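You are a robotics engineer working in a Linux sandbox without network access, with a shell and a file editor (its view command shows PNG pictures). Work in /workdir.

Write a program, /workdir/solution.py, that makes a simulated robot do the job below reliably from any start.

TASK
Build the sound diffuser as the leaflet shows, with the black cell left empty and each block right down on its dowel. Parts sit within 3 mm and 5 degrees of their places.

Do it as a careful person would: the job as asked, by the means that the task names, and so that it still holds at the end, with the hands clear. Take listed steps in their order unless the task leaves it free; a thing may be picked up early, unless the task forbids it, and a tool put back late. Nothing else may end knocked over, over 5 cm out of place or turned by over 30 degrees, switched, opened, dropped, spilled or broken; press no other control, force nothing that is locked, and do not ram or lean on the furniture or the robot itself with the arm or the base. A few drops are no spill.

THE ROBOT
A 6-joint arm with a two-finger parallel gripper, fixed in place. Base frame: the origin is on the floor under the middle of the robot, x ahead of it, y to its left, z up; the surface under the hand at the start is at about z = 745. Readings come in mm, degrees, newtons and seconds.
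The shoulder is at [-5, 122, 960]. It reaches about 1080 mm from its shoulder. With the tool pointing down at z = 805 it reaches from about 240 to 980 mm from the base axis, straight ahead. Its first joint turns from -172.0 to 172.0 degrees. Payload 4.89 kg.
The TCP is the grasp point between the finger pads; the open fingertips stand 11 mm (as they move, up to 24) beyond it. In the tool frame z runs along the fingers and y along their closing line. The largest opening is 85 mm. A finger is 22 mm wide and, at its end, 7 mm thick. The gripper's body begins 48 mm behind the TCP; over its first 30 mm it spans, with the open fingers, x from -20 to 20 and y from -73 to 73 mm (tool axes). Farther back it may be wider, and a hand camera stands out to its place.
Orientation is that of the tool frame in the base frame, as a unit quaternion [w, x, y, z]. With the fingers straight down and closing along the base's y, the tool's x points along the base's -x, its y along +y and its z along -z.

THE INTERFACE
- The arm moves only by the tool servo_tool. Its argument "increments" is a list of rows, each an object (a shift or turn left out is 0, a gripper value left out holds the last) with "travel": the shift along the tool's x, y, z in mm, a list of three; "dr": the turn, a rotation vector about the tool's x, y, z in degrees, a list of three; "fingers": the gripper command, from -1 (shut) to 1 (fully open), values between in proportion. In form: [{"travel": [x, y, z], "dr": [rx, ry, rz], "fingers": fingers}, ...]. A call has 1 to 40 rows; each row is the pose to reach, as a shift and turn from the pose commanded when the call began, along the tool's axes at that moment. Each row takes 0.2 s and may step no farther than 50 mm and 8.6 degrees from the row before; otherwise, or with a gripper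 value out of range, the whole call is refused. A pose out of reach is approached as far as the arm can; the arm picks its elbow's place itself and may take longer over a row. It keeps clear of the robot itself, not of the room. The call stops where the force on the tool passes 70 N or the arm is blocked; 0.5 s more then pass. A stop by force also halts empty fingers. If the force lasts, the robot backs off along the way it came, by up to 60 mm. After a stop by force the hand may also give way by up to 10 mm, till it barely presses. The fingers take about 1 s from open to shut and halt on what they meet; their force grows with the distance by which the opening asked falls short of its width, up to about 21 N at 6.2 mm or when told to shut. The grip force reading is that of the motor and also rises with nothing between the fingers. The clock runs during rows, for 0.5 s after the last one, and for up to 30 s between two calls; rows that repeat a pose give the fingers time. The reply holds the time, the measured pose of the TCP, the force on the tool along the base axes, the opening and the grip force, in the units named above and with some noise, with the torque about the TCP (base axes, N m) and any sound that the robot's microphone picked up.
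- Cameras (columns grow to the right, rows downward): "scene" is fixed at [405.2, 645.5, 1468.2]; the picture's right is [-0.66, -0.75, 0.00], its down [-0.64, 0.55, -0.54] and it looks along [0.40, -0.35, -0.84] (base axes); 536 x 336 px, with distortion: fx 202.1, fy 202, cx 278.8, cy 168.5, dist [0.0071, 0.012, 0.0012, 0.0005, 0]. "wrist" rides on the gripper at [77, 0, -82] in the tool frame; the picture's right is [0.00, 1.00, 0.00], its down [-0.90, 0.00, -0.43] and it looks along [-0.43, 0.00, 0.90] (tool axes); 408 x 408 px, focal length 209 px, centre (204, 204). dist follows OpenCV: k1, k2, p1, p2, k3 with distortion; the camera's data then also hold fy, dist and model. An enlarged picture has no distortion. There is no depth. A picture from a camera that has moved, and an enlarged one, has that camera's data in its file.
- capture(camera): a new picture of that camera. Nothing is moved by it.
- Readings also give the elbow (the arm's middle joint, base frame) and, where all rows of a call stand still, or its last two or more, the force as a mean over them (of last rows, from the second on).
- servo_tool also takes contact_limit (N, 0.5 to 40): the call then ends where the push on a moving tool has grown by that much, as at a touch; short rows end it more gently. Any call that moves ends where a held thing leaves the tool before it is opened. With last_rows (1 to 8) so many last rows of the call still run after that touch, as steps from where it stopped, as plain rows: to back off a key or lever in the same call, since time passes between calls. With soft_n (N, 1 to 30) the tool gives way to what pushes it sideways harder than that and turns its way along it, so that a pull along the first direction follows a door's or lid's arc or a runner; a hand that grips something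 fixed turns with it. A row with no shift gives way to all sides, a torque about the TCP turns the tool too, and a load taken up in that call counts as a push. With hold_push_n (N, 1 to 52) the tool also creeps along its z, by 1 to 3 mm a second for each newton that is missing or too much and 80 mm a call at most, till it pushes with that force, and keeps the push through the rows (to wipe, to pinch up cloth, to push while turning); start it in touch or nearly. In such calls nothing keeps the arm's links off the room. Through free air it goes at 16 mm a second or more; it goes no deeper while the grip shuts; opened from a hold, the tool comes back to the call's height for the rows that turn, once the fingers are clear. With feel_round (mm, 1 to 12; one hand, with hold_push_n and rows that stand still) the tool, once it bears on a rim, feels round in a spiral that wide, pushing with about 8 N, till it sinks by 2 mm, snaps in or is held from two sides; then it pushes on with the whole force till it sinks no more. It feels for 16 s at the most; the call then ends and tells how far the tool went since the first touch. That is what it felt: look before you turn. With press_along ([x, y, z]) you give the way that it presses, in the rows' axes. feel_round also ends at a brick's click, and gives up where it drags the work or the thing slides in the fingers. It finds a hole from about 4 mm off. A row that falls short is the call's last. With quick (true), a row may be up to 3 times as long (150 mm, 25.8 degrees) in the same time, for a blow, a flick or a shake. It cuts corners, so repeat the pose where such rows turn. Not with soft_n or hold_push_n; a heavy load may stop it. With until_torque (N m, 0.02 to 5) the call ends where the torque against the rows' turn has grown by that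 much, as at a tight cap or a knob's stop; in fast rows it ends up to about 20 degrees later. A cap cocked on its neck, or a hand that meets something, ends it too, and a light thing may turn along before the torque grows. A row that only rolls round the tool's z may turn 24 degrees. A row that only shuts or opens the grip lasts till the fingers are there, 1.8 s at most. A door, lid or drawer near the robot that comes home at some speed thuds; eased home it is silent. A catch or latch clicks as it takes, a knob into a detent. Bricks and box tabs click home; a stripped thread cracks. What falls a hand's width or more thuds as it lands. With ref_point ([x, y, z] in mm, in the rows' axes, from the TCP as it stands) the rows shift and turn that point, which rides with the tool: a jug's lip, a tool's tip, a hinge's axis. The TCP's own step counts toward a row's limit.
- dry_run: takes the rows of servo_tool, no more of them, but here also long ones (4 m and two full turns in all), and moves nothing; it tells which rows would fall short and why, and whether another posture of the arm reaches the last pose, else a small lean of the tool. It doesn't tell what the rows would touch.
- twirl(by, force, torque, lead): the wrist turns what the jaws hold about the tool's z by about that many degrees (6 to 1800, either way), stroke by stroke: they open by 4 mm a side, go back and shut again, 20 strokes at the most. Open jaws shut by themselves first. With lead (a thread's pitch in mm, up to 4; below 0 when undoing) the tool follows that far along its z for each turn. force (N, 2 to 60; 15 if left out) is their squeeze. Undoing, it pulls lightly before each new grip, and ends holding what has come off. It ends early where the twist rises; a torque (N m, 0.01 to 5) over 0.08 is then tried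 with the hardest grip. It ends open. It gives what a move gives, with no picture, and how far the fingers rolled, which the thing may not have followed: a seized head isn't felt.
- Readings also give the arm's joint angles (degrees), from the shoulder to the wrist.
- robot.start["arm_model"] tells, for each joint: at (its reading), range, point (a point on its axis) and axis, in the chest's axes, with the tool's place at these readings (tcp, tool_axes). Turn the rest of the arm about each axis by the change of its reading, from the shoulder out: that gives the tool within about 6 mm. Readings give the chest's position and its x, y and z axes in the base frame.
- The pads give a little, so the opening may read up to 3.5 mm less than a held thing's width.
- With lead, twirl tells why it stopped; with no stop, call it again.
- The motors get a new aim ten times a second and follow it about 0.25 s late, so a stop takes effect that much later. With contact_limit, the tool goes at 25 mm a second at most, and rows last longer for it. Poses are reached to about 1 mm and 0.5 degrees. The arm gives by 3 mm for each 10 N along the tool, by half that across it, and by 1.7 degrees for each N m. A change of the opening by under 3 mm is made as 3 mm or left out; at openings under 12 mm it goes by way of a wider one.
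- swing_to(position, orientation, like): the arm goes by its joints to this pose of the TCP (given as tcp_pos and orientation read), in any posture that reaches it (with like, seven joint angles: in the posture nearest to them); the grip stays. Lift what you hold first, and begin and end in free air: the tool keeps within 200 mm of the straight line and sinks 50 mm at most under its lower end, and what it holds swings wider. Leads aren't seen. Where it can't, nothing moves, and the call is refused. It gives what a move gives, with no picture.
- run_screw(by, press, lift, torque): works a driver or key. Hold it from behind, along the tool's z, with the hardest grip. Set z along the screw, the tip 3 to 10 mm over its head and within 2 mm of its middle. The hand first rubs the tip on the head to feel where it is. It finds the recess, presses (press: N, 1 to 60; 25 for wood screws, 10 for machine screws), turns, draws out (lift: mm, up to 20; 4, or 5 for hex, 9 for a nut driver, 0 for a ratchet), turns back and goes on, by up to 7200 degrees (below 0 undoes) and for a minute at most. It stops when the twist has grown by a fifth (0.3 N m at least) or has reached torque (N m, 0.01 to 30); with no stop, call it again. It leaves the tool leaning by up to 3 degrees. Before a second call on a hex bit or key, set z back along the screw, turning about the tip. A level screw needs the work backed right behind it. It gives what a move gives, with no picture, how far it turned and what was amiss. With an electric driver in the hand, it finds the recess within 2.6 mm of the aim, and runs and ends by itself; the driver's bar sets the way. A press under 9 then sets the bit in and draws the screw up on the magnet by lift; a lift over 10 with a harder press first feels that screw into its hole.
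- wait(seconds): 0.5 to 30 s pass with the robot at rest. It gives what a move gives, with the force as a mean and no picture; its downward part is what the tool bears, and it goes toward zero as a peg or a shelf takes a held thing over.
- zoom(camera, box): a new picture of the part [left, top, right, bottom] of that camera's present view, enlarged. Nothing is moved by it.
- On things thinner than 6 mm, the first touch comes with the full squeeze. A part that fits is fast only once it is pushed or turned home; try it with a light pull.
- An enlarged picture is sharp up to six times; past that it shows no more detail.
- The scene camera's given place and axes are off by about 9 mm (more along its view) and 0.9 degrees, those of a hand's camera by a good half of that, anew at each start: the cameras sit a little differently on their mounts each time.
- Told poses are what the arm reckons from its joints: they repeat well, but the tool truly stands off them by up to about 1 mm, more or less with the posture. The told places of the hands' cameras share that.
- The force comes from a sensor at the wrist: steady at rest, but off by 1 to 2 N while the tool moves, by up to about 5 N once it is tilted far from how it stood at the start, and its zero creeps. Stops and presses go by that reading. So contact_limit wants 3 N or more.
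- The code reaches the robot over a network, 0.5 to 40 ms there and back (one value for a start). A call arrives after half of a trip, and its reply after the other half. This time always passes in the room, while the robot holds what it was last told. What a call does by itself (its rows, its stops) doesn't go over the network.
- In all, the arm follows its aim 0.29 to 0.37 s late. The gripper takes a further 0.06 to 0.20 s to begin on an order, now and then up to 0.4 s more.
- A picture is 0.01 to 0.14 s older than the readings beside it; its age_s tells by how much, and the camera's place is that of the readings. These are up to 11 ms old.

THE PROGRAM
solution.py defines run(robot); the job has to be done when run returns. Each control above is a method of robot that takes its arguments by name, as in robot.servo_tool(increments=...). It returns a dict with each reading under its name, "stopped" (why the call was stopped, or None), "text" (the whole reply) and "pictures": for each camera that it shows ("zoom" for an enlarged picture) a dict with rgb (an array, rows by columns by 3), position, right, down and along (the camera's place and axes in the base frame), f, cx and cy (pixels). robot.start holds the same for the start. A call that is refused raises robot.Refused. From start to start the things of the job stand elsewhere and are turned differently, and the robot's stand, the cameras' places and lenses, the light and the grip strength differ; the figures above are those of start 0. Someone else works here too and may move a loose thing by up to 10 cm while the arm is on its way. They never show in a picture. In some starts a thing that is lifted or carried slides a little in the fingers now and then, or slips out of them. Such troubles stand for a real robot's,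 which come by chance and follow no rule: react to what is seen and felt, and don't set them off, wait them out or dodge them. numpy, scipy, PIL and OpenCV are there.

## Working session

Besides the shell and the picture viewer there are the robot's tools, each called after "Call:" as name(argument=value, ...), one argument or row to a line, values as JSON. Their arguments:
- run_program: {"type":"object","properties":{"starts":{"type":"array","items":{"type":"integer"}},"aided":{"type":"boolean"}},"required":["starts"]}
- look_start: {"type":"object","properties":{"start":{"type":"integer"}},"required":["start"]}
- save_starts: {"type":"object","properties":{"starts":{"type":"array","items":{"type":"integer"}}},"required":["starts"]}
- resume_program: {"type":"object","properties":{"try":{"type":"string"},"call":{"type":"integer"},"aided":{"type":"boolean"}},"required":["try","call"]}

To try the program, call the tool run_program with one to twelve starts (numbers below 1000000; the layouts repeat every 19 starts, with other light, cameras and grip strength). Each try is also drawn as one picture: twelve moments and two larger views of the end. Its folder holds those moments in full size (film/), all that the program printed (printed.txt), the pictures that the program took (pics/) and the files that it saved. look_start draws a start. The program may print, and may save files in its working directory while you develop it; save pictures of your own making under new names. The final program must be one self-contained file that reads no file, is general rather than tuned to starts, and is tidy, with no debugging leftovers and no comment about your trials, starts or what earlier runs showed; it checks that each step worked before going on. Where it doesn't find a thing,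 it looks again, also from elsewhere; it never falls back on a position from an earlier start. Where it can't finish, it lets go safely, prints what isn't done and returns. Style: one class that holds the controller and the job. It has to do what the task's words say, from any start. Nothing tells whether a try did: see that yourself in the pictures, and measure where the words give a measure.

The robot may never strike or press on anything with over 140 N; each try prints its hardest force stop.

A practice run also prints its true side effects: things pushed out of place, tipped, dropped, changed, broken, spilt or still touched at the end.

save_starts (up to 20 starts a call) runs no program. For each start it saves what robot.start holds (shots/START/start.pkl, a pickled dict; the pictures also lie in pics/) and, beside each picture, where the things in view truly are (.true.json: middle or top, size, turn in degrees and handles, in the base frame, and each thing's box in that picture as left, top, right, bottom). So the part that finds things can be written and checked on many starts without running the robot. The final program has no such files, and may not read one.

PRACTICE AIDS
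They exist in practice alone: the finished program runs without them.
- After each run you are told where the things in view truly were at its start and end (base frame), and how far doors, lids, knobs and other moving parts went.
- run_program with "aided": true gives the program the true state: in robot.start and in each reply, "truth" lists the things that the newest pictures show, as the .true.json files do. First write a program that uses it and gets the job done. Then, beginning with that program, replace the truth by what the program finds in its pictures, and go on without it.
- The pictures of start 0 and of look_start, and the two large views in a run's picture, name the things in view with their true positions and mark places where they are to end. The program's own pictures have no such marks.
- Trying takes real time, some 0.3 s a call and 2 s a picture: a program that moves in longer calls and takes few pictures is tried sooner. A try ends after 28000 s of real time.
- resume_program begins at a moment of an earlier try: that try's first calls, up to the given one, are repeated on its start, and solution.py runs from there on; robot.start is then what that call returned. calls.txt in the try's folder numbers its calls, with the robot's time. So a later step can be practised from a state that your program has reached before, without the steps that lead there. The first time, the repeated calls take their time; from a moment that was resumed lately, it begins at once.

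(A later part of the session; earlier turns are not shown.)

```bash
cd /workdir; sed -n 1380,1843p main.py
```

```text
        places = [self.beside_board(x, y) for x in (-380, -190, 0, 190, 380) for y in (-210, 0)]
        for place in [near] + sorted(places, key=lambda place: np.linalg.norm(place - near)):
            if self.missing():
                self.look_round(place, 320)

    # ---------------------------------------------------------------- planning grips

    def room_beside(self, cell, kind, placed):
        """How deep the fingers can reach beside a block in the cell, for each of the two closing lines."""
        depths = []
        for way in ((1, 0), (0, 1)):
            tops = []
            for side in (-1, 1):
                other = (cell[0] + side * way[0], cell[1] + side * way[1])
                tops.append(PLATE_TOP + LENGTHS[placed[other]] if other in placed else RIM_TOP)
            depths.append(PLATE_TOP + LENGTHS[kind] - max(tops))
        return depths

    def open_cells(self, kind):
        return [cell for cell, wanted in self.pattern.items() if wanted == kind and cell not in self.placed]

    def next_cell(self):
        """An open cell of the earliest step, chosen so that the step's other cells keep room for the fingers."""
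        def merit(order):
            placed, best, free = dict(self.placed), [], 0
            for cell in order:
                depths = self.room_beside(cell, kind, placed)
                best.append(min(max(depths), 35))
                free += min(depths) > 10
                placed[cell] = kind
            return min(best), sum(best), free

        for kind in range(len(LENGTHS)):
            if self.open_cells(kind):
                return max(itertools.islice(itertools.permutations(self.open_cells(kind)), 5040), key=merit)[0]
        return None

    def entry_height(self, cell):
        """How far above its seat a block clears the dowel and the blocks round the cell."""
        near = [LENGTHS[kind] for other, kind in self.placed.items()
                if abs(np.subtract(other, cell)).max() <= 1]
        return max(near + [DOWEL_TOP - PLATE_TOP])

    def set_downs(self, load, target, above, least_room):
        """The target in those of its quarter turns in which the hand can set the load there, the best first."""
        obstacles, options = self.obstacles(), []
        now = self.posture(self.aim, 0)
        for frame in target @ QUARTERS:
            tool = frame @ np.linalg.inv(load.grip)
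            path = [shifted(tool, UP * rise) for rise in (0, above / 2, above)]
            room = min(self.clearance(path, RELEASE, obstacles), self.clearance(path[:1], WIDTH, obstacles))
            if room >= least_room:
                spin = abs(self.posture(tool).heading - now.heading) if now else 0
                options.append((spin - 40 * min(room, 6), frame))
        return [frame for _, frame in sorted(options, key=lambda option: option[0])]

    def seatings(self, load, cell, least_room=1.8):
        return self.set_downs(load, self.seat(cell, load.kind), self.entry_height(cell) + HOVER, least_room)

    def parkings(self, load, lying, most_spots=None):
        """Poses on free spots of the table in which the load can be left, standing or lying."""
        others = [block.pose[:2, 3] for block in self.loose]
        scored = []
        for spot in self.spots:
            near = min([np.linalg.norm(spot[:2] - other) for other in others] + [125])
            edge = abs(transform(np.linalg.inv(self.board), spot)[:2]).max() - RIM_OUTER
            card = transform(np.linalg.inv(self.leaflet), spot)[1]
            reach = np.linalg.norm((spot - self.arm.base)[:2])
            if near > 80 and edge > 55 and card < -90 and 420 < reach < 900:
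                afar = max(0, np.linalg.norm(spot - self.board[:3, 3]) - 280)
                way = np.linalg.norm((spot - self.tool[:3, 3])[:2])
                scored.append((way + 4 * afar - 8 * near - 4 * min(edge, 110), spot))
        rest = pose(UP * WIDTH / 2, (0, -90, 0)) if lying else pose(UP * LENGTHS[load.kind] / 2)
        for _, spot in sorted(scored, key=lambda item: item[0])[:most_spots]:
            for turn in (0, 70, -70, 180) if lying else (0, 45):
                target = pose(spot, (0, 0, bearing(spot - self.arm.base) + turn)) @ rest
                yield from self.set_downs(load, target, 70, 3.0)[:1]

    def suits(self, load, purpose):
        """Whether a grip will do for a purpose: a cell to fill, or to leave the block standing or lying."""
        if purpose in (STAND, LIE):
            return next(self.parkings(load, purpose == LIE, 16), None) is not None
        return bool(self.seatings(load, purpose))

    def has_failed(self, tool):
        return any(np.linalg.norm((tool - failed)[:3, 3]) < 15 and np.linalg.norm(difference(tool, failed)) < 15
                   for failed in self.failures)

    def plan_grasp(self, blocks, purpose, without=()):
        """The best way to take one of the blocks with a grip that suits the purpose."""
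        now, options = self.posture(self.aim, 0), []
        most_lean = MOST_TILT if purpose in (STAND, LIE) else 30
        for block in blocks:
            obstacles = self.obstacles([block, *without])
            for load, frame in itertools.product(grips(block.kind), block.pose @ QUARTERS):
                tool = frame @ load.tool
                later = abs(abs(load.lean) - 90 * (purpose == LIE))
                joints = self.posture(tool) if later <= most_lean else None
                if joints is None or self.has_failed(tool):
                    continue
                tilt = np.degrees(np.arccos(min(1.0, -tool[2, 2])))
                cost = 1.5 * np.hypot(tilt, later) - 0.6 * load.hold + 3.5 * max(0, 22 - load.hold)
                cost += 0.2 * np.linalg.norm((tool - frame)[:2, 3]) + max(0, abs(joints.roll) - 120) / 10
                cost += abs(joints.heading - now.heading) / 25 if now else 0
                options.append(SimpleNamespace(block=block, load=load, tool=tool, purpose=purpose,
                                               obstacles=obstacles, cost=cost))
        best, suited = None, {}
        for grasp in sorted(options, key=lambda option: option.cost):
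            if best and best.cost <= grasp.cost:
                break
            if suited.get(id(grasp.load), True) and self.plan_approach(grasp):
                if id(grasp.load) not in suited:
                    suited[id(grasp.load)] = self.suits(grasp.load, purpose)
                if suited[id(grasp.load)] and (best is None or grasp.cost < best.cost):
                    best = grasp
        return best

    def plan_approach(self, grasp):
        """Adds the way in, the opening and the way up to a grasp. Tells whether there is room for them."""
        tool, obstacles = grasp.tool, grasp.obstacles
        if self.clearance([tool], WIDTH, obstacles) < 1.5:
            return False
        box = block_box(grasp.block.kind, grasp.block.pose)
        back = next(by for by in range(40, 200, 5)
                    if gap(finger_boxes(tool @ pose((0, 0, -by)), 0), box, 30) > 24)
        path = [tool @ pose((0, 0, -back * share)) for share in np.linspace(0, 1, 5)]
        for opening, wanted in ((WIDE, 4), (53.0, 4), (47.0, 1.5)):
            room = self.clearance(path, opening, obstacles)
            if room >= wanted:
                grasp.opening, grasp.above, grasp.lift = opening, path[-1], self.plan_lift(grasp)
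                grasp.cost += 0.6 * (WIDE - opening) + 3 * max(0, 6 - room)
                return grasp.lift is not None
        return False

    def plan_lift(self, grasp):
        """Poses that take a gripped block up clear of the others, straight or toward the robot."""
        tool, load, obstacles = grasp.tool, grasp.load, grasp.obstacles
        rise = max(20, self.table + CEILING - lowest(block_box(load.kind, tool @ load.grip)))
        first = shifted(tool, UP * 8)
        touching = min(1.0, self.clearance([tool], WIDTH, obstacles, load)) - 0.3
        for top in (self.within_reach(shifted(tool, UP * rise)), first @ pose((0, 0, -rise / max(0.5, -tool[2, 2])))):
            if top is not None:
                path = [first] + self.leg(first, top, 25, False)
                if (self.clearance(path, WIDTH, obstacles, None, 12.0) > 1.0
                        and self.clearance(path, WIDTH, obstacles, load, 12.0) > touching):
                    return first, top
        return None

    def plan_parking(self, blocks, without=()):
        return self.plan_grasp(blocks, STAND, without) or self.plan_grasp(blocks, LIE, without)

    def plan_clearing(self, block):
        """A way to take away a neighbour that keeps the hand from the block."""
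        def distance(other):
            return np.linalg.norm((other.pose - block.pose)[:2, 3])

        near = sorted((other for other in self.loose if other is not block and distance(other) < 190), key=distance)
        if not near or not self.plan_parking([block], near):
            return None
        near.sort(key=lambda other: not self.plan_parking([block], [other]))
        return first_of(self.plan_parking([other]) for other in near)

    def pinches(self, block, obstacles):
        """Tool poses, each with an opening, that get the fingers round a block, squarely or not."""
        box, middle = block_box(block.kind, block.pose), block.pose[:3, 3]
        outward = bearing(middle - self.arm.base)
        for below, lean, turn in itertools.product((14, 7, 0), (0, 15, 30, 40), range(-90, 91, 10)):
            pad = np.r_[middle[:2], 2 * middle[2] - lowest(box) - below]
            tool = tool_pose(pad, outward + turn, lean) @ pose((0, 0, 10 - fingertip(WIDTH)))
            if self.has_failed(tool) or self.clearance([tool], WIDTH, obstacles) < 1.5:
                continue
            path = [tool @ pose((0, 0, -back)) for back in range(0, 61, 15)]
            for opening in (WIDE, 72.0, OPEN):
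                if gap(joined(finger_boxes(frame, opening) for frame in path), box) > 3.5:
                    if self.clearance(path, opening, obstacles) > 2:
                        yield tool, opening
                    break

    def plan_drag(self, block):
        """A way to drag a block that has no proper grip over the table to where it has one."""
        box, obstacles = block_box(block.kind, block.pose), self.obstacles([block])
        pinches = list(self.pinches(block, obstacles)) if lowest(box) < self.table + 10 else []
        table = cv2.convexHull(np.float32([point[:2] for point in self.spots + [block.pose[:3, 3]]]))
        touching, shares = min(3.0, gap(box, obstacles)) - 0.5, np.linspace(0.1, 1, 7)
        inward = bearing(self.arm.base - block.pose[:3, 3])
        for length, turn in itertools.product((60, 110, 170), sorted(range(-180, 180, 30), key=abs)):
            way = transform(pose(turn=(0, 0, inward + turn)), (length, 0, 0))
            moved = loose_block(block.kind, shifted(block.pose, way))
            swept = joined(block_box(block.kind, shifted(block.pose, way * share)) for share in shares)
            if cv2.pointPolygonTest(table, moved.pose[:2, 3].tolist(), False) < 0 or gap(swept, obstacles) < touching:
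                continue
            drag = first_of(
                SimpleNamespace(purpose=DRAG, block=block, tool=tool, opening=opening, way=way)
                for tool, opening in pinches
                if self.clearance([shifted(tool, way * share) for share in shares], opening, obstacles) > 2)
            if drag and self.plan_parking([moved], [block]):
                return drag
        return None

    def plan_move(self, blocks):
        """A way to get one of the blocks to a free spot, or else to make room for that."""
        return (self.plan_parking(blocks) or first_of(map(self.plan_clearing, blocks))
                or first_of(map(self.plan_drag, blocks)))

    def plan_step(self, cell):
        """The next step toward filling the cell: first what lies on the board or too near, then its block."""
        kind = self.pattern[cell]
        over_board = boxes(self.board, (-RIM_INNER, RIM_INNER, -RIM_INNER, RIM_INNER, 0, 300))
        blocks = [block for block in self.loose if gap(block_box(block.kind, block.pose), over_board) < 3]
        if blocks:
            return self.plan_move(blocks)
        if not any(self.suits(load, cell) for load in grips(kind) if load.lean == 0):
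            seat = self.seat(cell, kind)
            blocks = [block for block in self.loose if np.linalg.norm((block.pose - seat)[:2, 3]) < 120]
        wanted = [block for block in self.loose if block.kind == kind]
        return self.plan_grasp(wanted, cell) or self.plan_move(blocks or wanted)

    # ---------------------------------------------------------------- handling a block

    def approach(self, grasp):
        """Goes to the block, looking at it on the way and from close by. Returns the grasp as it is now."""
        block, close = grasp.block, None
        middle = block.pose[:3, 3]
        if self.visit(middle, 170, self.posture(grasp.tool).heading - bearing(middle - self.arm.base)):
            view = self.look()
            self.see_blocks(view)
            self.note_spots(view)
        for _ in range(4):
            grasp = self.plan_grasp([other for other in self.loose if other is block], grasp.purpose)
            if grasp is None:
                break
            if close and np.linalg.norm(difference(grasp.above, self.aim) * (1, 1, 0.3, 1, 1, 1)) < 12:
                return grasp
            if grasp.opening < self.opening - 3:
                self.set_fingers(grasp.opening)
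            if self.travel(grasp.above):
                block.doubt, close = np.inf, self.look()
                self.see_blocks(close)
            if close is None or block.seen_from is not close.told:
                self.failures.append(grasp.tool)
                self.forget(block)
        if self.missing():
            self.amiss = middle
        return None

    def pick(self, grasp):
        """Takes the block and lifts it. Tells whether it is held."""
        if abs(self.opening - grasp.opening) > 3:
            self.set_fingers(grasp.opening)
        path = self.leg(self.aim, grasp.above, 5, False) + self.leg(grasp.above, grasp.tool, 5, False)
        if self.servo(path, touch=6.0):
            self.set_fingers(0)
            if self.gripping():
                self.forget(grasp.block)
                self.held = self.gripped(grasp)
                self.servo(self.leg(self.aim, grasp.lift[0], 5, False) + self.leg(*grasp.lift, 26))
                return self.still_held()
            self.set_fingers(grasp.opening)
        self.line(grasp.above)
        self.failures.append(grasp.tool)
        self.forget(grasp.block)
        self.amiss = grasp.block.pose[:3, 3]
        return False

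    def gripping(self):
        return abs(self.opening - WIDTH) < 4

    def gripped(self, grasp):
        """The load as it sits in the hand: the pads have squared it up and centred it."""
        expected = grasp.load.grip
        error = difference(np.linalg.inv(self.tool) @ grasp.tool @ expected, expected)
        return SimpleNamespace(kind=grasp.load.kind, grip=nudged(expected, error * (1, 0, 1, 0, 1, 0)),
                               origin=grasp.tool @ expected)

    def still_held(self):
        if self.held and not self.gripping():
            self.held, self.amiss = None, self.tool[:3, 3]
        return self.held is not None

    def check_grip(self, least_change=0.0):
        """Looks at how the block sits in the fingers now. Tells whether that has changed."""
        load = self.held
        view = self.look((self.tool @ load.grip + self.tool)[:3, 3] / 2, 66)
        view.fingers = joined([])
        slides = np.array([(x, 0, z, 0, turn, 0) for x in range(-8, 9) for z in range(-3, 23)
                           for turn in np.arange(-12, 13, 1.5)])
        same, slid = (self.locate([self.cover(view)], view.tool @ poses(*np.hsplit(moves, 2)) @ load.grip, load.kind,
                                  (1.5, 0.3, 1.5, 0.2, 1.5, 0.2), joined([]), 8)
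                      for moves in (np.zeros((1, 6)), slides))
        match = slid if slid.edges > same.edges + 0.1 and slid.score > same.score else same
        grip = np.linalg.inv(view.tool) @ match.pose
        changed = match.edges > 0.4 and np.linalg.norm(difference(grip, load.grip)) > least_change
        if changed:
            load.grip = grip
        return changed

    def hold_over(self, target, rise):
        """Carries the held block to a pose above the target. Tells whether it is there."""
        arrived = self.travel(shifted(target, UP * rise) @ np.linalg.inv(self.held.grip))
        if not (self.still_held() and arrived):
            return False
        self.check_grip()
        return True

    def lower(self, target, clear, asides):
        """Lowers the held block until it rests on the target, trying it a little aside where it catches."""
        load = self.held

        def height():
            return (self.tool @ load.grip - target)[2, 3]

        start = clear
        for _ in range(len(asides) + 2):
            top, bottom = (shifted(target, (*asides[0], rise)) @ np.linalg.inv(load.grip) for rise in (start, -4))
            touched = not self.servo(self.leg(self.aim, top, 5, False)
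                                     + self.leg(top, bottom, max(2.5, start / 28), False), touch=5.0)
            if not self.still_held():
                return False
            slid = not (touched and height() < 2) and self.check_grip(2.0)
            if touched and height() < 2:
                return True
            start, asides = (clear, asides) if slid else (height() + 3, asides[1:])
            if not len(asides):
                break
            self.line(shifted(self.aim, UP * (start - height())))
        self.line(shifted(self.aim, UP * max(10, clear + HOVER - height())))
        return False

    def let_go(self):
        self.held = None
        self.set_fingers(RELEASE)
        self.rise_by(70)

    def back_off(self):
        """Raises the hand above all blocks."""
        rise = self.table + CEILING + 10 - lowest(hand_boxes(self.aim, self.opening))
        if rise > 0:
            self.rise_by(rise)

    def insert(self, cell):
        """Sets the held block down on the cell's dowel, and checks that it sits there."""
        load, entry = self.held, self.entry_height(cell)
        seatings = self.seatings(load, cell, 0.6)
        if not seatings or not self.hold_over(seatings[0], entry + HOVER):
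            return
        on_board = np.linalg.inv(self.board) @ seatings[0]
        if not self.check_board([self.look()], 0.5):
            self.amiss = self.board[:3, 3]
            return
        seat = self.board @ on_board
        if self.clearance([seat @ np.linalg.inv(load.grip)], WIDTH, self.obstacles(), None, 10.0) < 0:
            return
        if self.lower(seat, entry + 6, 0.8 * np.array(ASIDES)):
            self.let_go()
            if self.is_seated(cell):
                self.placed[cell] = load.kind
                return
        self.amiss = seat[:3, 3]

    def is_seated(self, cell):
        kind = self.pattern[cell]
        seat = self.seat(cell, kind)
        match = self.locate([self.cover(self.look())], seat[None], kind, (1, 1, 1, 0, 0, 2), self.obstacles())
        return match.colour > 0.7 and match.edges > 0.4 and is_at(match.pose, seat)

    def park(self, purpose):
        """Leaves the held block on a free spot of the table, or failing that where it was taken."""
        load = self.held
        targets = [] if purpose == LIE else list(itertools.islice(self.parkings(load, False), 0, 6, 2))
        if not targets:
            lying = list(itertools.islice(self.parkings(load, True), 16))
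            handy = (target for target in lying if self.plan_grasp([loose_block(load.kind, target)], STAND))
            targets = list(itertools.islice(handy, 2)) + lying[:2]
        for target in targets + [load.origin]:
            if self.held and self.hold_over(target, HOVER + 5) and self.lower(target, 10, [(0, 0)]):
                self.loose.append(loose_block(load.kind, target))
                self.let_go()

    def move_block(self, grasp):
        """Takes a block to its cell, or to a free spot if that is the purpose or it doesn't go in."""
        grasp = self.approach(grasp)
        if grasp and self.pick(grasp):
            if grasp.purpose in CELLS:
                self.insert(grasp.purpose)
            if self.held:
                self.park(grasp.purpose)

    def drag(self, plan):
        """Pinches a block and draws it along the table, as far as it goes easily."""
        if (self.travel(plan.tool @ pose((0, 0, -60)), plan.opening)
                and self.line(plan.tool, 5, touch=6.0)):
            self.set_fingers(0)
            if self.opening > 20:
                self.line(shifted(self.aim, plan.way + 2 * UP), 5, touch=10.0)
            self.set_fingers(plan.opening)
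        self.failures.append(plan.tool)
        self.forget(plan.block)
        self.amiss = self.tool[:3, 3]

    def give_up(self):
        """Puts down whatever is in the hand and takes the hand away."""
        if self.still_held():
            self.line(shifted(self.aim, UP * (self.table - self.aim[2, 3])), 5, touch=5.0)
            self.let_go()
        self.back_off()

    # ---------------------------------------------------------------- the job

    def prepare(self):
        """Finds the board, the map and the blocks. Returns what went wrong, or None."""
        if not self.find_board():
            return 'the board was not found'
        reading = self.find_leaflet()
        if reading is None:
            return "the leaflet's map could not be read"
        if not self.calibrate():
            return 'the board could not be measured'
        self.leaflet, miss = self.leaflet_pose(reading)
        if miss > 5:
            return 'the leaflet could not be measured'
        self.survey()
        return None

    def build(self):
        """Does the job. Returns what isn't done, or None."""
        fault = self.prepare()
        if fault:
            return fault
        setbacks = most_placed = 0
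        while setbacks < 12:
            if self.amiss is not None:
                self.search()
            cell = self.next_cell()
            if cell is None:
                self.look_round(self.board[:3, 3], 280)
                if self.next_cell() is None:
                    return None
            elif (plan := self.plan_step(cell)) is None:
                self.amiss, self.failures = self.seat(cell, 0)[:3, 3], []
                setbacks += 3
            elif plan.purpose == DRAG:
                self.drag(plan)
            else:
                self.move_block(plan)
            if self.held:
                break
            setbacks = 0 if len(self.placed) > most_placed else setbacks + 1
            most_placed = max(most_placed, len(self.placed))
        unset = [f'{len(self.open_cells(kind))} {name}' for kind, name in enumerate(NAMES) if self.open_cells(kind)]
        return 'blocks still to be set: ' + ', '.join(unset)

    def work(self):
        """Builds the diffuser, or stops safely, and says which."""
        try:
            undone = self.build()
        except self.robot.Refused as refusal:
            undone = f'a call was refused after {len(self.placed)} blocks ({refusal})'
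        print(f'Not done: {undone}.' if undone else 'The diffuser is built.')
        if undone:
            self.give_up()


def run(robot):
    DiffuserBuilder(robot).work()
```

```bash
cd /workdir; ls runs/020_start128 | head -50; grep -n "" runs/020_start128/log.txt | sed -n 1,45p | cut -c1-260; cat dev/res.py; cat dev/mk.sh
```

```text
calls.txt
film
film.png
log.txt
pics
printed.txt
solution.py
st_000_find_board.pkl
st_002_find_board.pkl
st_004_find_leaflet.pkl
st_005_find_leaflet.pkl
st_007_calibrate.pkl
st_009_calibrate.pkl
st_011_calibrate.pkl
st_013_calibrate.pkl
st_015_calibrate.pkl
st_017_calibrate.pkl
st_019_calibrate.pkl
st_021_calibrate.pkl
st_023_survey.pkl
st_025_survey.pkl
st_027_survey.pkl
st_029_survey.pkl
st_031_survey.pkl
st_033_survey.pkl
st_035_survey.pkl
st_037_survey.pkl
st_039_survey.pkl
st_041_survey.pkl
st_043_survey.pkl
st_045_approach.pkl
st_047_approach.pkl
st_052_check_grip.pkl
st_053_insert.pkl
st_057_is_seated.pkl
st_059_approach.pkl
st_061_approach.pkl
st_066_check_grip.pkl
st_067_insert.pkl
st_071_is_seated.pkl
st_073_approach.pkl
st_075_approach.pkl
st_082_look_round.pkl
st_084_look_round.pkl
st_086_look_round.pkl
st_088_look_round.pkl
st_090_approach.pkl
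st_092_approach.pkl
st_097_check_grip.pkl
st_098_insert.pkl
1:[  2    6.3] find_board () -> True  cpu 1.3
2:[  4    8.6]  spot_map (view) -> map[[[2, 1, 0, -1], [2, 3, 0, 2], [1, 1, 3, 3], [1, 0, 2, 0]] doubt 0.013]  cpu 0.0
3:[  5    8.6]  spot_map (view) -> map[[[2, 1, 0, -1], [2, 3, 0, 2], [1, 1, 3, 3], [1, 0, 2, 0]] doubt 0.008]  cpu 0.0
4:[  5    8.6] find_leaflet () -> map[[[2, 1, 0, -1], [2, 3, 0, 2], [1, 1, 3, 3], [1, 0, 2, 0]] doubt 0.008]  cpu 0.2
5:[ 21   35.4] calibrate () -> True mount [ 0.62 -0.51 -8.52 -0.02  0.18  0.01] board (670.0,317.2,745.1 yaw 10.0 tilt 0.0) black (0, 3) cpu 0.8
6:[ 23   41.2]  see_blocks (view) -> None n=8 (was 0) fresh 8  cpu 0.4
7:[ 25   44.7]  see_blocks (view) -> None n=13 (was 8) fresh 5  cpu 0.6
8:[ 27   48.7]  see_blocks (view) -> None n=14 (was 13) fresh 5  cpu 0.7
9:[ 29   52.2]  see_blocks (view) -> None n=14 (was 14) fresh 2  cpu 0.7
10:[ 31   58.7]  see_blocks (view) -> None n=14 (was 14) fresh 2  cpu 0.8
11:[ 33   63.2]  see_blocks (view) -> None n=14 (was 14) fresh 4  cpu 0.6
12:[ 35   68.8]  see_blocks (view) -> None n=14 (was 14) fresh 5  cpu 0.8
13:[ 37   73.6]  see_blocks (view) -> None n=14 (was 14) fresh 0  cpu 0.8
14:[ 39   78.3]  see_blocks (view) -> None n=14 (was 14) fresh 3  cpu 0.7
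15:[ 41   85.4]  see_blocks (view) -> None n=14 (was 14) fresh 2  cpu 0.6
16:[ 43   91.0]  see_blocks (view) -> None n=14 (was 14) fresh 1  cpu 0.8
17:[ 43   91.0]  measure_card  -> None card_left -345.5 cpu 0.0
18:[ 43   91.0]  see_blocks (view) -> None n=14 (was 14) fresh 7  cpu 0.6
19:[ 43   91.0]  see_blocks (view) -> None n=14 (was 14) fresh 1  cpu 0.6
20:[ 43   91.0]  see_blocks (view) -> None n=14 (was 14) fresh 3  cpu 0.7
21:[ 43   91.0]  see_blocks (view) -> None n=14 (was 14) fresh 1  cpu 0.7
22:[ 43   91.0]  see_blocks (view) -> None n=14 (was 14) fresh 2  cpu 1.0
23:[ 43   91.0]  see_blocks (view) -> None n=15 (was 14) fresh 5  cpu 0.9
24:[ 43   91.0] survey () -> None leaflet (885.3,140.7,745.1 yaw -91.3 tilt 0.0) VmHWM:225 VmRSS:135 RssAnon:80 spots 84 missing []
25:      k0 (567.4,502.8,760.1 yaw 14.3 tilt 0.0) doubt 2.7 true short d=[-1.37  0.23 -0.09] dyaw=0.7 tilt=0
26:      k2 (604.2,563.5,782.1 yaw -7.1 tilt 0.0) doubt 2.2 true long d=[-1.16  0.46 -0.09] dyaw=0.1 tilt=0
27:      k1 (714.6,462.6,771.1 yaw -0.9 tilt 0.0) doubt 3.4 true medium d=[-0.61  1.38 -0.09] dyaw=-0.1 tilt=0
28:      k1 (728.5,591.0,771.1 yaw 57.6 tilt 0.0) doubt 5.9 true medium d=[-2.54  0.98 -0.09] dyaw=-2.6 tilt=0
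29:      k2 (620.6,664.9,782.1 yaw 64.7 tilt 0.0) doubt 3.3 true long d=[-2.65  0.07 -0.09] dyaw=-0.7 tilt=0
30:      k2 (792.1,479.6,782.1 yaw -1.1 tilt 0.0) doubt 2.9 true long d=[-1.07  1.43 -0.09] dyaw=2.1 tilt=0
31:      k3 (845.7,642.0,793.1 yaw 18.3 tilt 0.0) doubt 7.9 true longest d=[-2.73  1.95 -0.09] dyaw=1.7 tilt=0
32:      k0 (821.9,242.8,760.1 yaw 8.2 tilt 0.0) doubt 3.3 true short d=[-1.95  1.23 -0.09] dyaw=0.8 tilt=0
33:      k0 (611.3,154.9,760.1 yaw 72.9 tilt 0.0) doubt 3.2 true short d=[-0.33  2.08 -0.09] dyaw=1.1 tilt=0
34:      k1 (506.3,45.6,771.1 yaw 44.9 tilt 0.0) doubt 2.6 true medium d=[-1.34  1.38 -0.09] dyaw=-0.9 tilt=0
35:      k3 (678.0,54.4,793.1 yaw 1.4 tilt 0.0) doubt 2.8 true longest d=[-0.96  1.62 -0.09] dyaw=0.6 tilt=0
36:      k3 (778.4,89.3,793.1 yaw 19.7 tilt 0.0) doubt 5.0 true longest d=[-1.44  1.73 -0.09] dyaw=2.3 tilt=0
37:      k0 (848.8,154.9,760.1 yaw 7.5 tilt 0.0) doubt 4.4 true short d=[-1.81  2.14 -0.09] dyaw=1.5 tilt=0
38:      k2 (671.3,-27.7,782.1 yaw 6.0 tilt 0.0) doubt 4.1 true long d=[-1.27  1.67 -0.09] dyaw=0.0 tilt=0
39:      k1 (923.4,519.2,771.1 yaw -15.0 tilt 0.0) doubt 5.2 true medium d=[-1.43  2.76 -0.09] dyaw=1.0 tilt=0 cpu 13.5
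40:[ 43   91.0] plan_step ((0,2)) -> grasp[k0 for (0, 2) at (611.3,154.9,760.1 yaw 72.9 tilt 0.0) tool (611.3,154.9,775.6 yaw -107.1 tilt 180.0) lean 0 hold 22 open 60.0 cost -12]  cpu 0.2
41:[ 45   99.4]  see_blocks (view) -> None n=15 (was 15) fresh 5  cpu 0.7
42:[ 47  102.3]  see_blocks (view) -> None n=15 (was 15) fresh 1  cpu 0.7
43:[ 47  102.3] approach  -> grasp[k0 for (0, 2) at (612.1,156.8,760.1 yaw 73.5 tilt 0.0) tool (612.1,156.8,775.6 yaw -106.5 tilt 180.0) lean 0 hold 22 open 60.0 cost -13]  cpu 1.6
44:[ 50  110.4] pick  -> True  cpu 0.0
45:[ 52  115.1]   TRUTH new short diffuser block [606. 327. 811.] yaw 10.0 tilt 0
"""res.py pickle [fixup code]: appends to solution.py a start from that logged state"""
import sys,pickle,base64
st=pickle.load(open(sys.argv[1],'rb'))['state']
open('/workdir/solution.py','a').write(f'''
def _init(self, robot):
    import base64
    vars(self).update(_pickle.loads(base64.b64decode({base64.b64encode(pickle.dumps(st))!r})))
    self.robot = robot
    for k in self.loose: k.seen_from = None
    {sys.argv[2] if len(sys.argv)>2 else "pass"}
DiffuserBuilder.__init__ = _init
DiffuserBuilder.prepare = lambda self: None
''')
#!/bin/bash
# mk.sh [forced drop probability] [most drops] [seed]
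cd /workdir; (cat main.py; sed "s/FORCE_P/${1:-0}/; s/FORCE_N/${2:-3}/; s/FORCE_SEED/${3:-0}/" dev/wrap.py) > solution.py; python3 -m py_compile solution.py
```

```bash
cd /workdir; tail -32 runs/020_start128/log.txt | cut -c1-300; cat dev/wrap.py | head -150
```

```text
[203  431.8]   stop: stopped in row 26: the force on the tool changed by as much as was asked; the commanded pose now lies on the r [701.3, 260.4, 814.9] F [-0.9, 0.0, 0.9] gap 40.1 
[204  431.8]    TRUTH new medium diffuser block [701. 260. 798.] yaw -80.0 tilt 1
[204  431.8]   check_grip (2.00) -> False change [0. 0. 0. 0. 0. 0.] true medium d=[-0.62 -0.36  0.59] dyaw=-0.1 tilt=1 [seen 1.00 col 1.00 edg 0.89 spill 0.00] cpu 0.3
[206  434.7]   stop: stopped in row 5: the force on the tool changed by as much as was asked; the commanded pose now lies on the ro [701.0, 260.7, 814.8] F [-0.6, 0.2, 0.2] gap 40.1 
[207  434.7]   check_grip (2.00) -> False change [0. 0. 0. 0. 0. 0.] true medium d=[-0.18  0.45  0.69] dyaw=-0.1 tilt=0 [seen 1.00 col 1.00 edg 0.92 spill 0.00] cpu 0.3
[209  437.7]   stop: stopped in row 5: the force on the tool changed by as much as was asked; the commanded pose now lies on the ro [700.5, 260.9, 814.2] F [-0.5, -0.1, -0.3] gap 40.1 
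[210  437.7]   check_grip (2.00) -> False change [0. 0. 0. 0. 0. 0.] true medium d=[-0.73  0.2   0.29] dyaw=-0.1 tilt=0 [seen 1.00 col 1.00 edg 0.93 spill 0.00] cpu 0.4
[212  441.7]   stop: stopped in row 9: the force on the tool changed by as much as was asked; the commanded pose now lies on the ro [700.6, 261.4, 802.8] F [-0.3, -0.5, 0.8] gap 40.1 
[212  441.7]  lower ((701.2,260.4,786.1 yaw 100.1 tilt 0.0),58.00,arr) -> True  cpu 1.2
[215  444.4]   TRUTH new medium diffuser block [701. 261. 786.] yaw -80.0 tilt 0
[215  444.4]  is_seated ((2,0)) -> True true medium d=[-0.17  0.62 -0.11] dyaw=-0.1 tilt=0 [seen 1.00 col 1.00 edg 0.95 spill 0.00] off [ 0.13  0.82 -1.12  0.   -0.   -0.52] cpu 0.3
[215  444.4] insert ((2,0)) -> None  cpu 1.9
[215  444.4]  plan_move  -> None  cpu 0.7
[215  444.4] plan_step ((3,0)) -> None  cpu 0.7
[224  460.1]  check_board (4 views,3.00) -> True change [-0.01  0.12 -0.03 -0.03] share 0.98 cpu 0.1
[224  460.1]  see_blocks (view) -> None n=8 (was 8) fresh 1  cpu 0.6
[224  460.1]  see_blocks (view) -> None n=8 (was 8) fresh 0  cpu 0.5
[224  460.1]  see_blocks (view) -> None n=8 (was 8) fresh 0  cpu 0.6
[224  460.1]  see_blocks (view) -> None n=8 (was 8) fresh 0  cpu 0.5
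[224  460.1] look_round ([741.53 267.56 775.11],240) -> None missing [] placed 7 cpu 4.3
[224  460.1]  plan_move  -> None  cpu 0.7
[224  460.1] plan_step ((3,0)) -> None  cpu 0.7
[232  477.7]  check_board (4 views,3.00) -> True change [ 0.13  0.1  -0.02 -0.01] share 0.99 cpu 0.1
[232  477.7]  see_blocks (view) -> None n=8 (was 8) fresh 0  cpu 0.5
[232  477.7]  see_blocks (view) -> None n=8 (was 8) fresh 0  cpu 0.6
[232  477.7]  see_blocks (view) -> None n=8 (was 8) fresh 0  cpu 0.6
[232  477.7]  see_blocks (view) -> None n=8 (was 8) fresh 1  cpu 0.6
[232  477.7] look_round ([741.5  267.65 775.08],240) -> None missing [] placed 7 cpu 4.7
[232  477.7]  plan_move  -> None  cpu 0.6
[232  477.7] plan_step ((3,0)) -> None  cpu 0.6
[232  477.7] give_up () -> None  cpu 0.0
[232  477.7] memory VmHWM:225 VmRSS:147 RssAnon:91


# ---- practice logging (not part of the final program)
import time as _time, pickle as _pickle, traceback as _tb
_LOG = open('log.txt', 'w', buffering=1)
np.set_printoptions(suppress=True, precision=2, linewidth=200)
_S = SimpleNamespace(t=0.0, calls=0, truth=None, depth=0, reply=None)
def _log(*a): print(f'[{_S.calls:3d} {_S.t:6.1f}]' + ' ' * _S.depth, *a, file=_LOG)
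def _p(T): return f'({T[0,3]:.1f},{T[1,3]:.1f},{T[2,3]:.1f} yaw {bearing(T[:3,0]):.1f} tilt {np.degrees(np.arccos(np.clip(T[2,2],-1,1))):.1f})'
def _f(x):
    if isinstance(x, np.ndarray): return _p(x) if x.shape == (4, 4) else str(x) if x.size < 7 else 'arr'
    if isinstance(x, (float, np.floating)): return f'{x:.2f}'
    if isinstance(x, list) and x and hasattr(x[0], 'told'): return f'{len(x)} views'
    if isinstance(x, (tuple, list)): return '(' + ','.join(_f(y) for y in x[:6]) + ')'
    if isinstance(x, SimpleNamespace):
        d = vars(x)
        if 'told' in d: return 'view'
        if 'lift' in d: return f'grasp[k{x.block.kind} for {x.purpose} at {_p(x.block.pose)} tool {_p(x.tool)} lean {x.load.lean} hold {x.load.hold:.0f} open {x.opening} cost {x.cost:.0f}]'
        if 'way' in d: return f'drag[k{x.block.kind} at {_p(x.block.pose)} tool {_p(x.tool)} open {x.opening} way {x.way}]'
        if 'kinds' in d: return f'map[{x.kinds.tolist()} doubt {x.doubt:.3f}]'
        return '{' + ','.join(f'{k}={_f(v)}' for k, v in d.items() if k != 'seen_from') + '}'
    if callable(x): return getattr(x, '__name__', 'fn')
    return str(x)
_S.known = []
def _watch(truth, first=False):
    for t in truth or []:
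        if 'diffuser' not in t['name']: continue
        c = np.array(t['centre'])
        if not any(n == t['name'] and np.linalg.norm(c - o) < 2.5 for n, o in _S.known):
            _S.known.append((t['name'], c))
            if not first: _log('TRUTH new', t['name'], c, 'yaw', t['yaw'], 'tilt', t['tilt'])
class _Robot:
    def __init__(s, r): s._r = r; s.start = r.start; s.Refused = r.Refused; _S.truth = r.start.get('truth')
    def __getattr__(s, n):
        f = getattr(s._r, n)
        def g(**k):
            r = f(**k); _S.calls += 1; _S.t = r.get('t', _S.t); _S.reply = r
            if r.get('pictures') and r.get('truth') is not None: _S.truth = r['truth']; _watch(r['truth'])
            snd = [l for l in r['text'].split('\n') if 'sound' in l or 'heard' in l or 'thud' in l]
            if n == 'servo_tool' and (r['stopped'] or snd): _log('stop:', (r['stopped'] or '')[:110], r['tcp_pos'], 'F', r['force'], 'gap', r['finger_gap'], snd or '')
            return r
        return g
def _true(T):
    if not _S.truth: return ''
    t = min(_S.truth, key=lambda t: np.linalg.norm(np.array(t['centre']) - T[:3, 3]))
    return f"true {t['name'].split()[0]} d={np.array(t['centre']) - T[:3,3]} dyaw={(t['yaw'] - bearing(T[:3,0]) + 45) % 90 - 45:.1f} tilt={t['tilt']}"
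def _wrap(name, after=None, before=None, quiet=False):
    if not hasattr(DiffuserBuilder, name): return
    f = getattr(DiffuserBuilder, name)
    def g(self, *a, **k):
        pre = before(self, *a) if before else None
        t0 = _time.process_time(); _S.depth += 1
        try: r = f(self, *a, **k)
        finally: _S.depth -= 1
        if not (quiet and quiet(r)): _log(name, '' if name in ('approach', 'pick', 'plan_move', 'measure_card') else _f(a), '->', _f(r), after(self, r, pre, *a) if after else '', f'cpu {_time.process_time() - t0:.1f}')
        return r
    setattr(DiffuserBuilder, name, g)
for _n in 'find_board find_leaflet spot_map plan_move approach pick park drag inspect_end insert lower regain_board give_up'.split(): _wrap(_n)
_wrap('travel', quiet=bool)
_wrap('plan_step')
_wrap('measure_card', lambda s, r, p, *a: f'card_left {s.card_left}')
_wrap('calibrate', lambda s, r, p: f'mount {difference(s.mount_error, np.eye(4))} board {_p(s.board)} black {s.black_cell}')
_wrap('survey', lambda s, r, p, *a: f'leaflet {_p(s.leaflet)} {_rss()} spots {len(s.spots)} missing {s.missing()}\n' + '\n'.join(f'      k{b.kind} {_p(b.pose)} doubt {b.doubt:.1f} ' + _true0(b.pose) for b in s.loose))
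_wrap('see_blocks', lambda s, r, p, v: f'n={len(s.loose)} (was {len(p)}) fresh {sum(b.seen_from is v.told for b in s.loose)} ' + ' '.join(f'NEW k{b.kind}{_p(b.pose)}' for b in s.loose if not any(b is o for o in p) and s.placed) + ' '.join(f' GONE k{b.kind}{_p(b.pose)}' for b in p if not any(b is o for o in s.loose)), lambda s, v: list(s.loose))
_wrap('check_grip', lambda s, r, p, *a: f'change {difference(s.held.grip, p)} ' + _true(s.tool @ s.held.grip) + _m(), lambda s, *a: s.held.grip.copy())
_wrap('check_board', lambda s, r, p, *a: f'change {difference(s.board, p)[[0,1,2,5]]} share {_S.fit[1]:.2f}', lambda s, *a: s.board.copy())
_wrap('is_seated', lambda s, r, p, c, *a: _true(s.seat(c, s.pattern[c])) + _m() + f' off {difference(_S.match.pose, s.seat(c, s.pattern[c]))}')
_wrap('look_round', lambda s, r, p, *a: f'missing {s.missing()} placed {len(s.placed)}')
_wrap('find_fallen', lambda s, r, p, *a: ('FOUND ' + _true(r) if r is not None else 'last') + _m())
_wrap('find_hole', lambda s, r, p, v, b: ('KEEP ' if b.pose is _S.hb[1] else 'FLIP ') + str(b.pose[:3, 2]), lambda s, v, b: setattr(_S, 'hb', (b, b.pose)), quiet=lambda r: _S.hb[0].pose is _S.hb[1] and _S.hb[0].seen_from is not None)
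_fit = DiffuserBuilder.fit
def _fit2(self, *a, **k):
    r = _fit(self, *a, **k); _S.fit = r; return r
DiffuserBuilder.fit = _fit2
_loc = DiffuserBuilder.locate
def _loc2(self, *a, **k):
    _S.match = _loc(self, *a, **k); return _S.match
DiffuserBuilder.locate = _loc2
def _m():
    m = _S.match; return f' [seen {m.seen:.2f} col {m.colour:.2f} edg {m.edges:.2f} spill {m.spill:.2f}]'
_FORCE = FORCE_P
_hold = DiffuserBuilder.hold_over
def _hold2(self, target, rise):
    if not hasattr(_S, 'rng'): _S.rng = np.random.default_rng(int(abs(self.board[0, 3] * 1000)) + FORCE_SEED); _S.drops = 0
    if _S.rng.random() < _FORCE and _S.drops < FORCE_N:
        path = self.route(shifted(target, UP * rise) @ np.linalg.inv(self.held.grip), WIDTH)
        if path and len(path) > 6:
            _S.drops += 1
            k = int(_S.rng.integers(4, min(len(path), 39) + 1))
            rows = []
            for i, frame in enumerate(path[:k]):
                step = difference(np.linalg.inv(self.aim) @ frame, np.eye(4))
                rows.append({'travel': step[:3].tolist(), 'dr': step[3:].tolist()})
                if i >= k - 2: rows[-1]['fingers'] = 2 * 46 / 85 - 1
            if np.linalg.norm(rows[-1]['dr']) < 160:
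                _log('FORCED DROP of kind', self.held.kind, 'at', _p(path[k - 2]))
                self.note(self.robot.servo_tool(increments=rows)); self.aim = self.tool.copy()
                self.held, self.amiss = None, self.tool[:3, 3]
                return False
    return _hold(self, target, rise)
DiffuserBuilder.hold_over = _hold2
import copy as _copy, os as _os
_dev = DiffuserBuilder.develop
def _dev2(self, picture, *a, **k):
    import sys
    st = {k: v for k, v in vars(self).items() if k not in ('robot', 'loose')}
    st['loose'] = [SimpleNamespace(**{k: (None if k == 'view' else v) for k, v in vars(b).items()}) for b in self.loose]
    pic = dict(picture); pic['rgb'] = cv2.imencode('.png', np.asarray(picture['rgb']))[1]
    f = sys._getframe(1); who = []
    while f: who.append(f.f_code.co_name); f = f.f_back
    who = [n for n in who if n not in ('g', 'look', 'run', 'build', '<genexpr>', '<listcomp>', 'views_of')][0]
    _pickle.dump(dict(state=st, picture=pic, truth=_S.truth, who=who), open(f'st_{_S.calls:03d}_{who}.pkl', 'wb'))
    return _dev(self, picture, *a, **k)
DiffuserBuilder.develop = _dev2
_run = run
def _true0(T):
    keep, _S.truth = _S.truth, _S.truth0
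    try: return _true(T)
    finally: _S.truth = keep
def run(robot):
    _S.truth0 = robot.start.get('truth'); _watch(_S.truth0, True)
    try: _run(_Robot(robot))
    except Exception: _log(_tb.format_exc()); raise
    finally: _log('memory', _rss())
```

View /workdir/runs/020_start128/film.png

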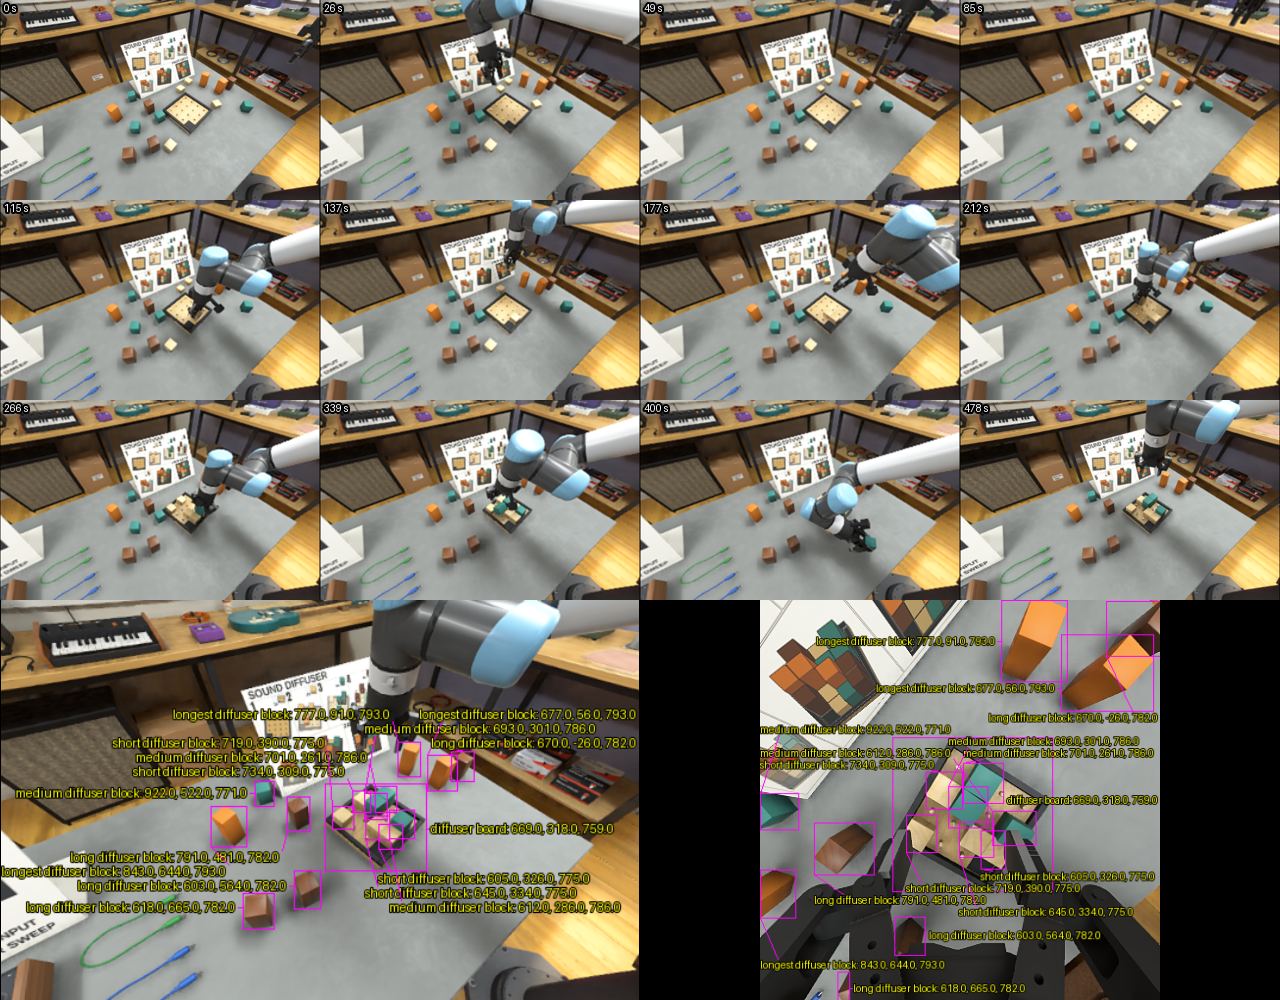

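```bash
cd /workdir; ls runs/020_start128 | tail -8; grep -n "923\.\|922\.\|921\." runs/014_start109/log.txt | cut -c1-260 | head; grep -n "survey\|measure_card" runs/014_start109/log.txt | cut -c1-200; cat dev/mc.py
```

```text
st_218_look_round.pkl
st_220_look_round.pkl
st_222_look_round.pkl
st_224_look_round.pkl
st_226_look_round.pkl
st_228_look_round.pkl
st_230_look_round.pkl
st_232_look_round.pkl
34:      k1 (923.1,518.8,771.4 yaw 76.8 tilt 0.0) doubt 18.4 true medium d=[-1.12  3.23 -0.44] dyaw=-0.8 tilt=0 cpu 9.5
126:[141  300.1]  plan_move  -> grasp[k1 for stand at (923.5,519.7,771.4 yaw 75.4 tilt 0.0) tool (901.0,525.6,795.0 yaw 165.4 tilt 140.0) lean 40 hold 15 open 47.0 cost 123]  cpu 0.1
127:[141  300.1] plan_step ((3,0)) -> grasp[k1 for stand at (923.5,519.7,771.4 yaw 75.4 tilt 0.0) tool (901.0,525.6,795.0 yaw 165.4 tilt 140.0) lean 40 hold 15 open 47.0 cost 123]  cpu 0.2
130:[146  311.5] approach  -> grasp[k1 for stand at (923.2,519.8,771.4 yaw 76.0 tilt 0.0) tool (900.6,525.4,795.0 yaw 166.0 tilt 140.0) lean 40 hold 15 open 47.0 cost 120]  cpu 1.4
17:[ 43   91.4]  measure_card  -> None card_left -343.5 cpu 0.0
19:[ 43   91.4] survey () -> None leaflet (884.2,140.6,745.4 yaw -91.3 tilt 0.0) spots 87 missing []
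"""mc.py n: can a fallen block be brought home? plans only, from logged states"""
from off import *
from multiprocessing import Pool
import time
FS=[f for f in files('01[1-7]*','insert')]
DRAW=[]
def top(b,text):
    im=np.full((600,600,3),200,np.uint8); c=b.board[:2,3]
    P=lambda p:np.int32((np.array(p)[...,:2]-c)*(.6,-.6)+300)
    def box(fr,h,col):
        q=P(transform(fr,np.array(list(itertools.product((-1,1),repeat=3)))*h[:3])); cv2.fillConvexPoly(im,cv2.convexHull(q),col)
    for s in b.spots: cv2.circle(im,tuple(P(s).tolist()),2,(0,150,0),-1)
    for fr,h in zip(*b.leaflet_boxes()): box(fr,h,(255,255,255))
    for fr,h in zip(*b.board_boxes()): box(fr,h,(90,90,90))
    C=((180,255,255),(200,200,0),(40,40,160),(0,150,255))
    for cell,k in b.placed.items(): box(b.seat(cell,k),half_size(k),C[k])
    for k in b.loose:
        box(k.pose,half_size(k.kind),C[k.kind])
        if k.pose[2,2]<.9: cv2.circle(im,tuple(P(transform(k.pose,(0,0,-LENGTHS[k.kind]/2))).tolist()),4,(0,0,0),-1)
    for r in(20,420,860): cv2.circle(im,tuple(P(b.arm.base).tolist()),int(r*.6),(0,0,255),1)
    cv2.putText(im,text,(5,20),0,.6,(0,0,0)); return im
def one(seed):
    rng=np.random.default_rng(seed); f=FS[rng.integers(len(FS))]
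    b,pic,truth,d=load(f); load_=b.held; b.held=None; kind=load_.kind
    if any(abs(k.pose[2,2]-1)>.01 for k in b.loose): return None
    o=load_.origin[:3,3]; share=0 if rng.random()<.6 else rng.random()
    for _ in range(200):
        a=rng.uniform(0,2*np.pi); p=o+(b.board[:3,3]-o)*share+rng.uniform(10,140)*np.array([np.cos(a),np.sin(a),0])
        mode=rng.choice(3,p=[.2,.7,.1])
        fr=pose((p[0],p[1],b.table+(20 if mode==1 else LENGTHS[kind]/2)),(0,0,rng.uniform(0,360)))@pose(turn=(0,90*mode,0))
        if gap(block_box(kind,fr),b.obstacles())>0: break
    else: return None
    # only this block is left of its kind
    for t in b.placed: pass
    others=[k for k in b.loose if k.kind==kind]
    for k in others:
        c=b.next_cell()
        if len(b.open_cells(kind))>1: b.placed[c]=kind
        b.forget(k)
    blk=SimpleNamespace(kind=kind,pose=fr,view=None,doubt=1); b.loose.append(blk); cell=b.next_cell(); steps=[]; t=time.time()
    def park_only(target,rise): 
        goal=shifted(target,UP*rise)@np.linalg.inv(b.held.grip)
        if b.route(goal,WIDTH) is None: steps.append('noroute'); return False
        b.aim=b.tool=goal; return True
    b.hold_over=park_only; b.lower=lambda *a:True; b.let_go=lambda:setattr(b,'held',None)
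    ok=False
    for i in range(7):
        if DRAW: DRAW.append(top(b,f'{seed} step {i}'))
        g=b.plan_step(cell)
        if g is None: steps.append('NONE'); break
        if g.purpose==DRAG:
            steps.append('drag%s/tilt %.0f/open %d/z %d'%(g.way[:2].round(),np.degrees(np.arccos(-g.tool[2,2])),g.opening,g.tool[2,3]-b.table))
            if b.route(g.tool@pose((0,0,-60)),g.opening) is None: steps.append('noway'); break
            g.block.pose=shifted(g.block.pose,g.way); b.aim=b.tool=b.within_reach(shifted(g.tool,g.way+UP*120)); continue
        if b.route(g.above,g.opening) is None: steps.append('noway'); b.failures.append(g.tool); continue
        steps.append(f'{"own" if g.block.kind==kind else "k%d"%g.block.kind}:{g.purpose if g.purpose!=cell else "cell"}/{g.load.lean}/{g.load.hold:.0f}')
        b.forget(g.block); b.held=SimpleNamespace(kind=g.block.kind,grip=g.load.grip,origin=g.tool@g.load.grip); b.aim=b.tool=g.lift[1]
        if g.purpose==cell:
            ok=park_only(b.seatings(b.held,cell,.6)[0],b.entry_height(cell)+HOVER)
            if ok: break
        b.park(g.purpose)
        if DRAW and b.loose: print('parked',b.loose[-1].pose[:3,3],b.loose[-1].pose[:3,2],'lying options',len(list(b.parkings(g.load,True))))
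        if b.held: steps.append('STUCK'); break
    card=transform(np.linalg.inv(b.leaflet),fr[:3,3]); 
    return ok,seed,f.split('/')[-2],kind,('stand','lie','upside')[mode],'r %.0f'%np.linalg.norm((fr[:3,3]-b.arm.base)[:2]),'axis %.0f'%((bearing(fr[:3,2])-bearing(fr[:3,3]-b.arm.base)+180)%360-180),'card',card[:2].round(),'%.0fs'%(time.time()-t),steps
if __name__=='__main__' and sys.argv[1]=='draw':
    from mont import mont
    ims=[]
    for a in sys.argv[2:]:
        DRAW[:]=[0]; print(*one(int(a))); ims+=(DRAW[1:3]+DRAW[1:2])[:2]
    mont(ims,4,450)
elif __name__=='__main__':
    R=[r for r in Pool(2).map(one,range(int(sys.argv[1])) if len(sys.argv)==2 else [int(a) for a in sys.argv[1:]],1) if r]
    print(len(R),'ok',sum(r[0] for r in R),'steps',Counter(len(r[-1]) for r in R if r[0]))
    for r in R:
        if not r[0] or len(r[-1])>3 or len(sys.argv)>2: print(*r)
```

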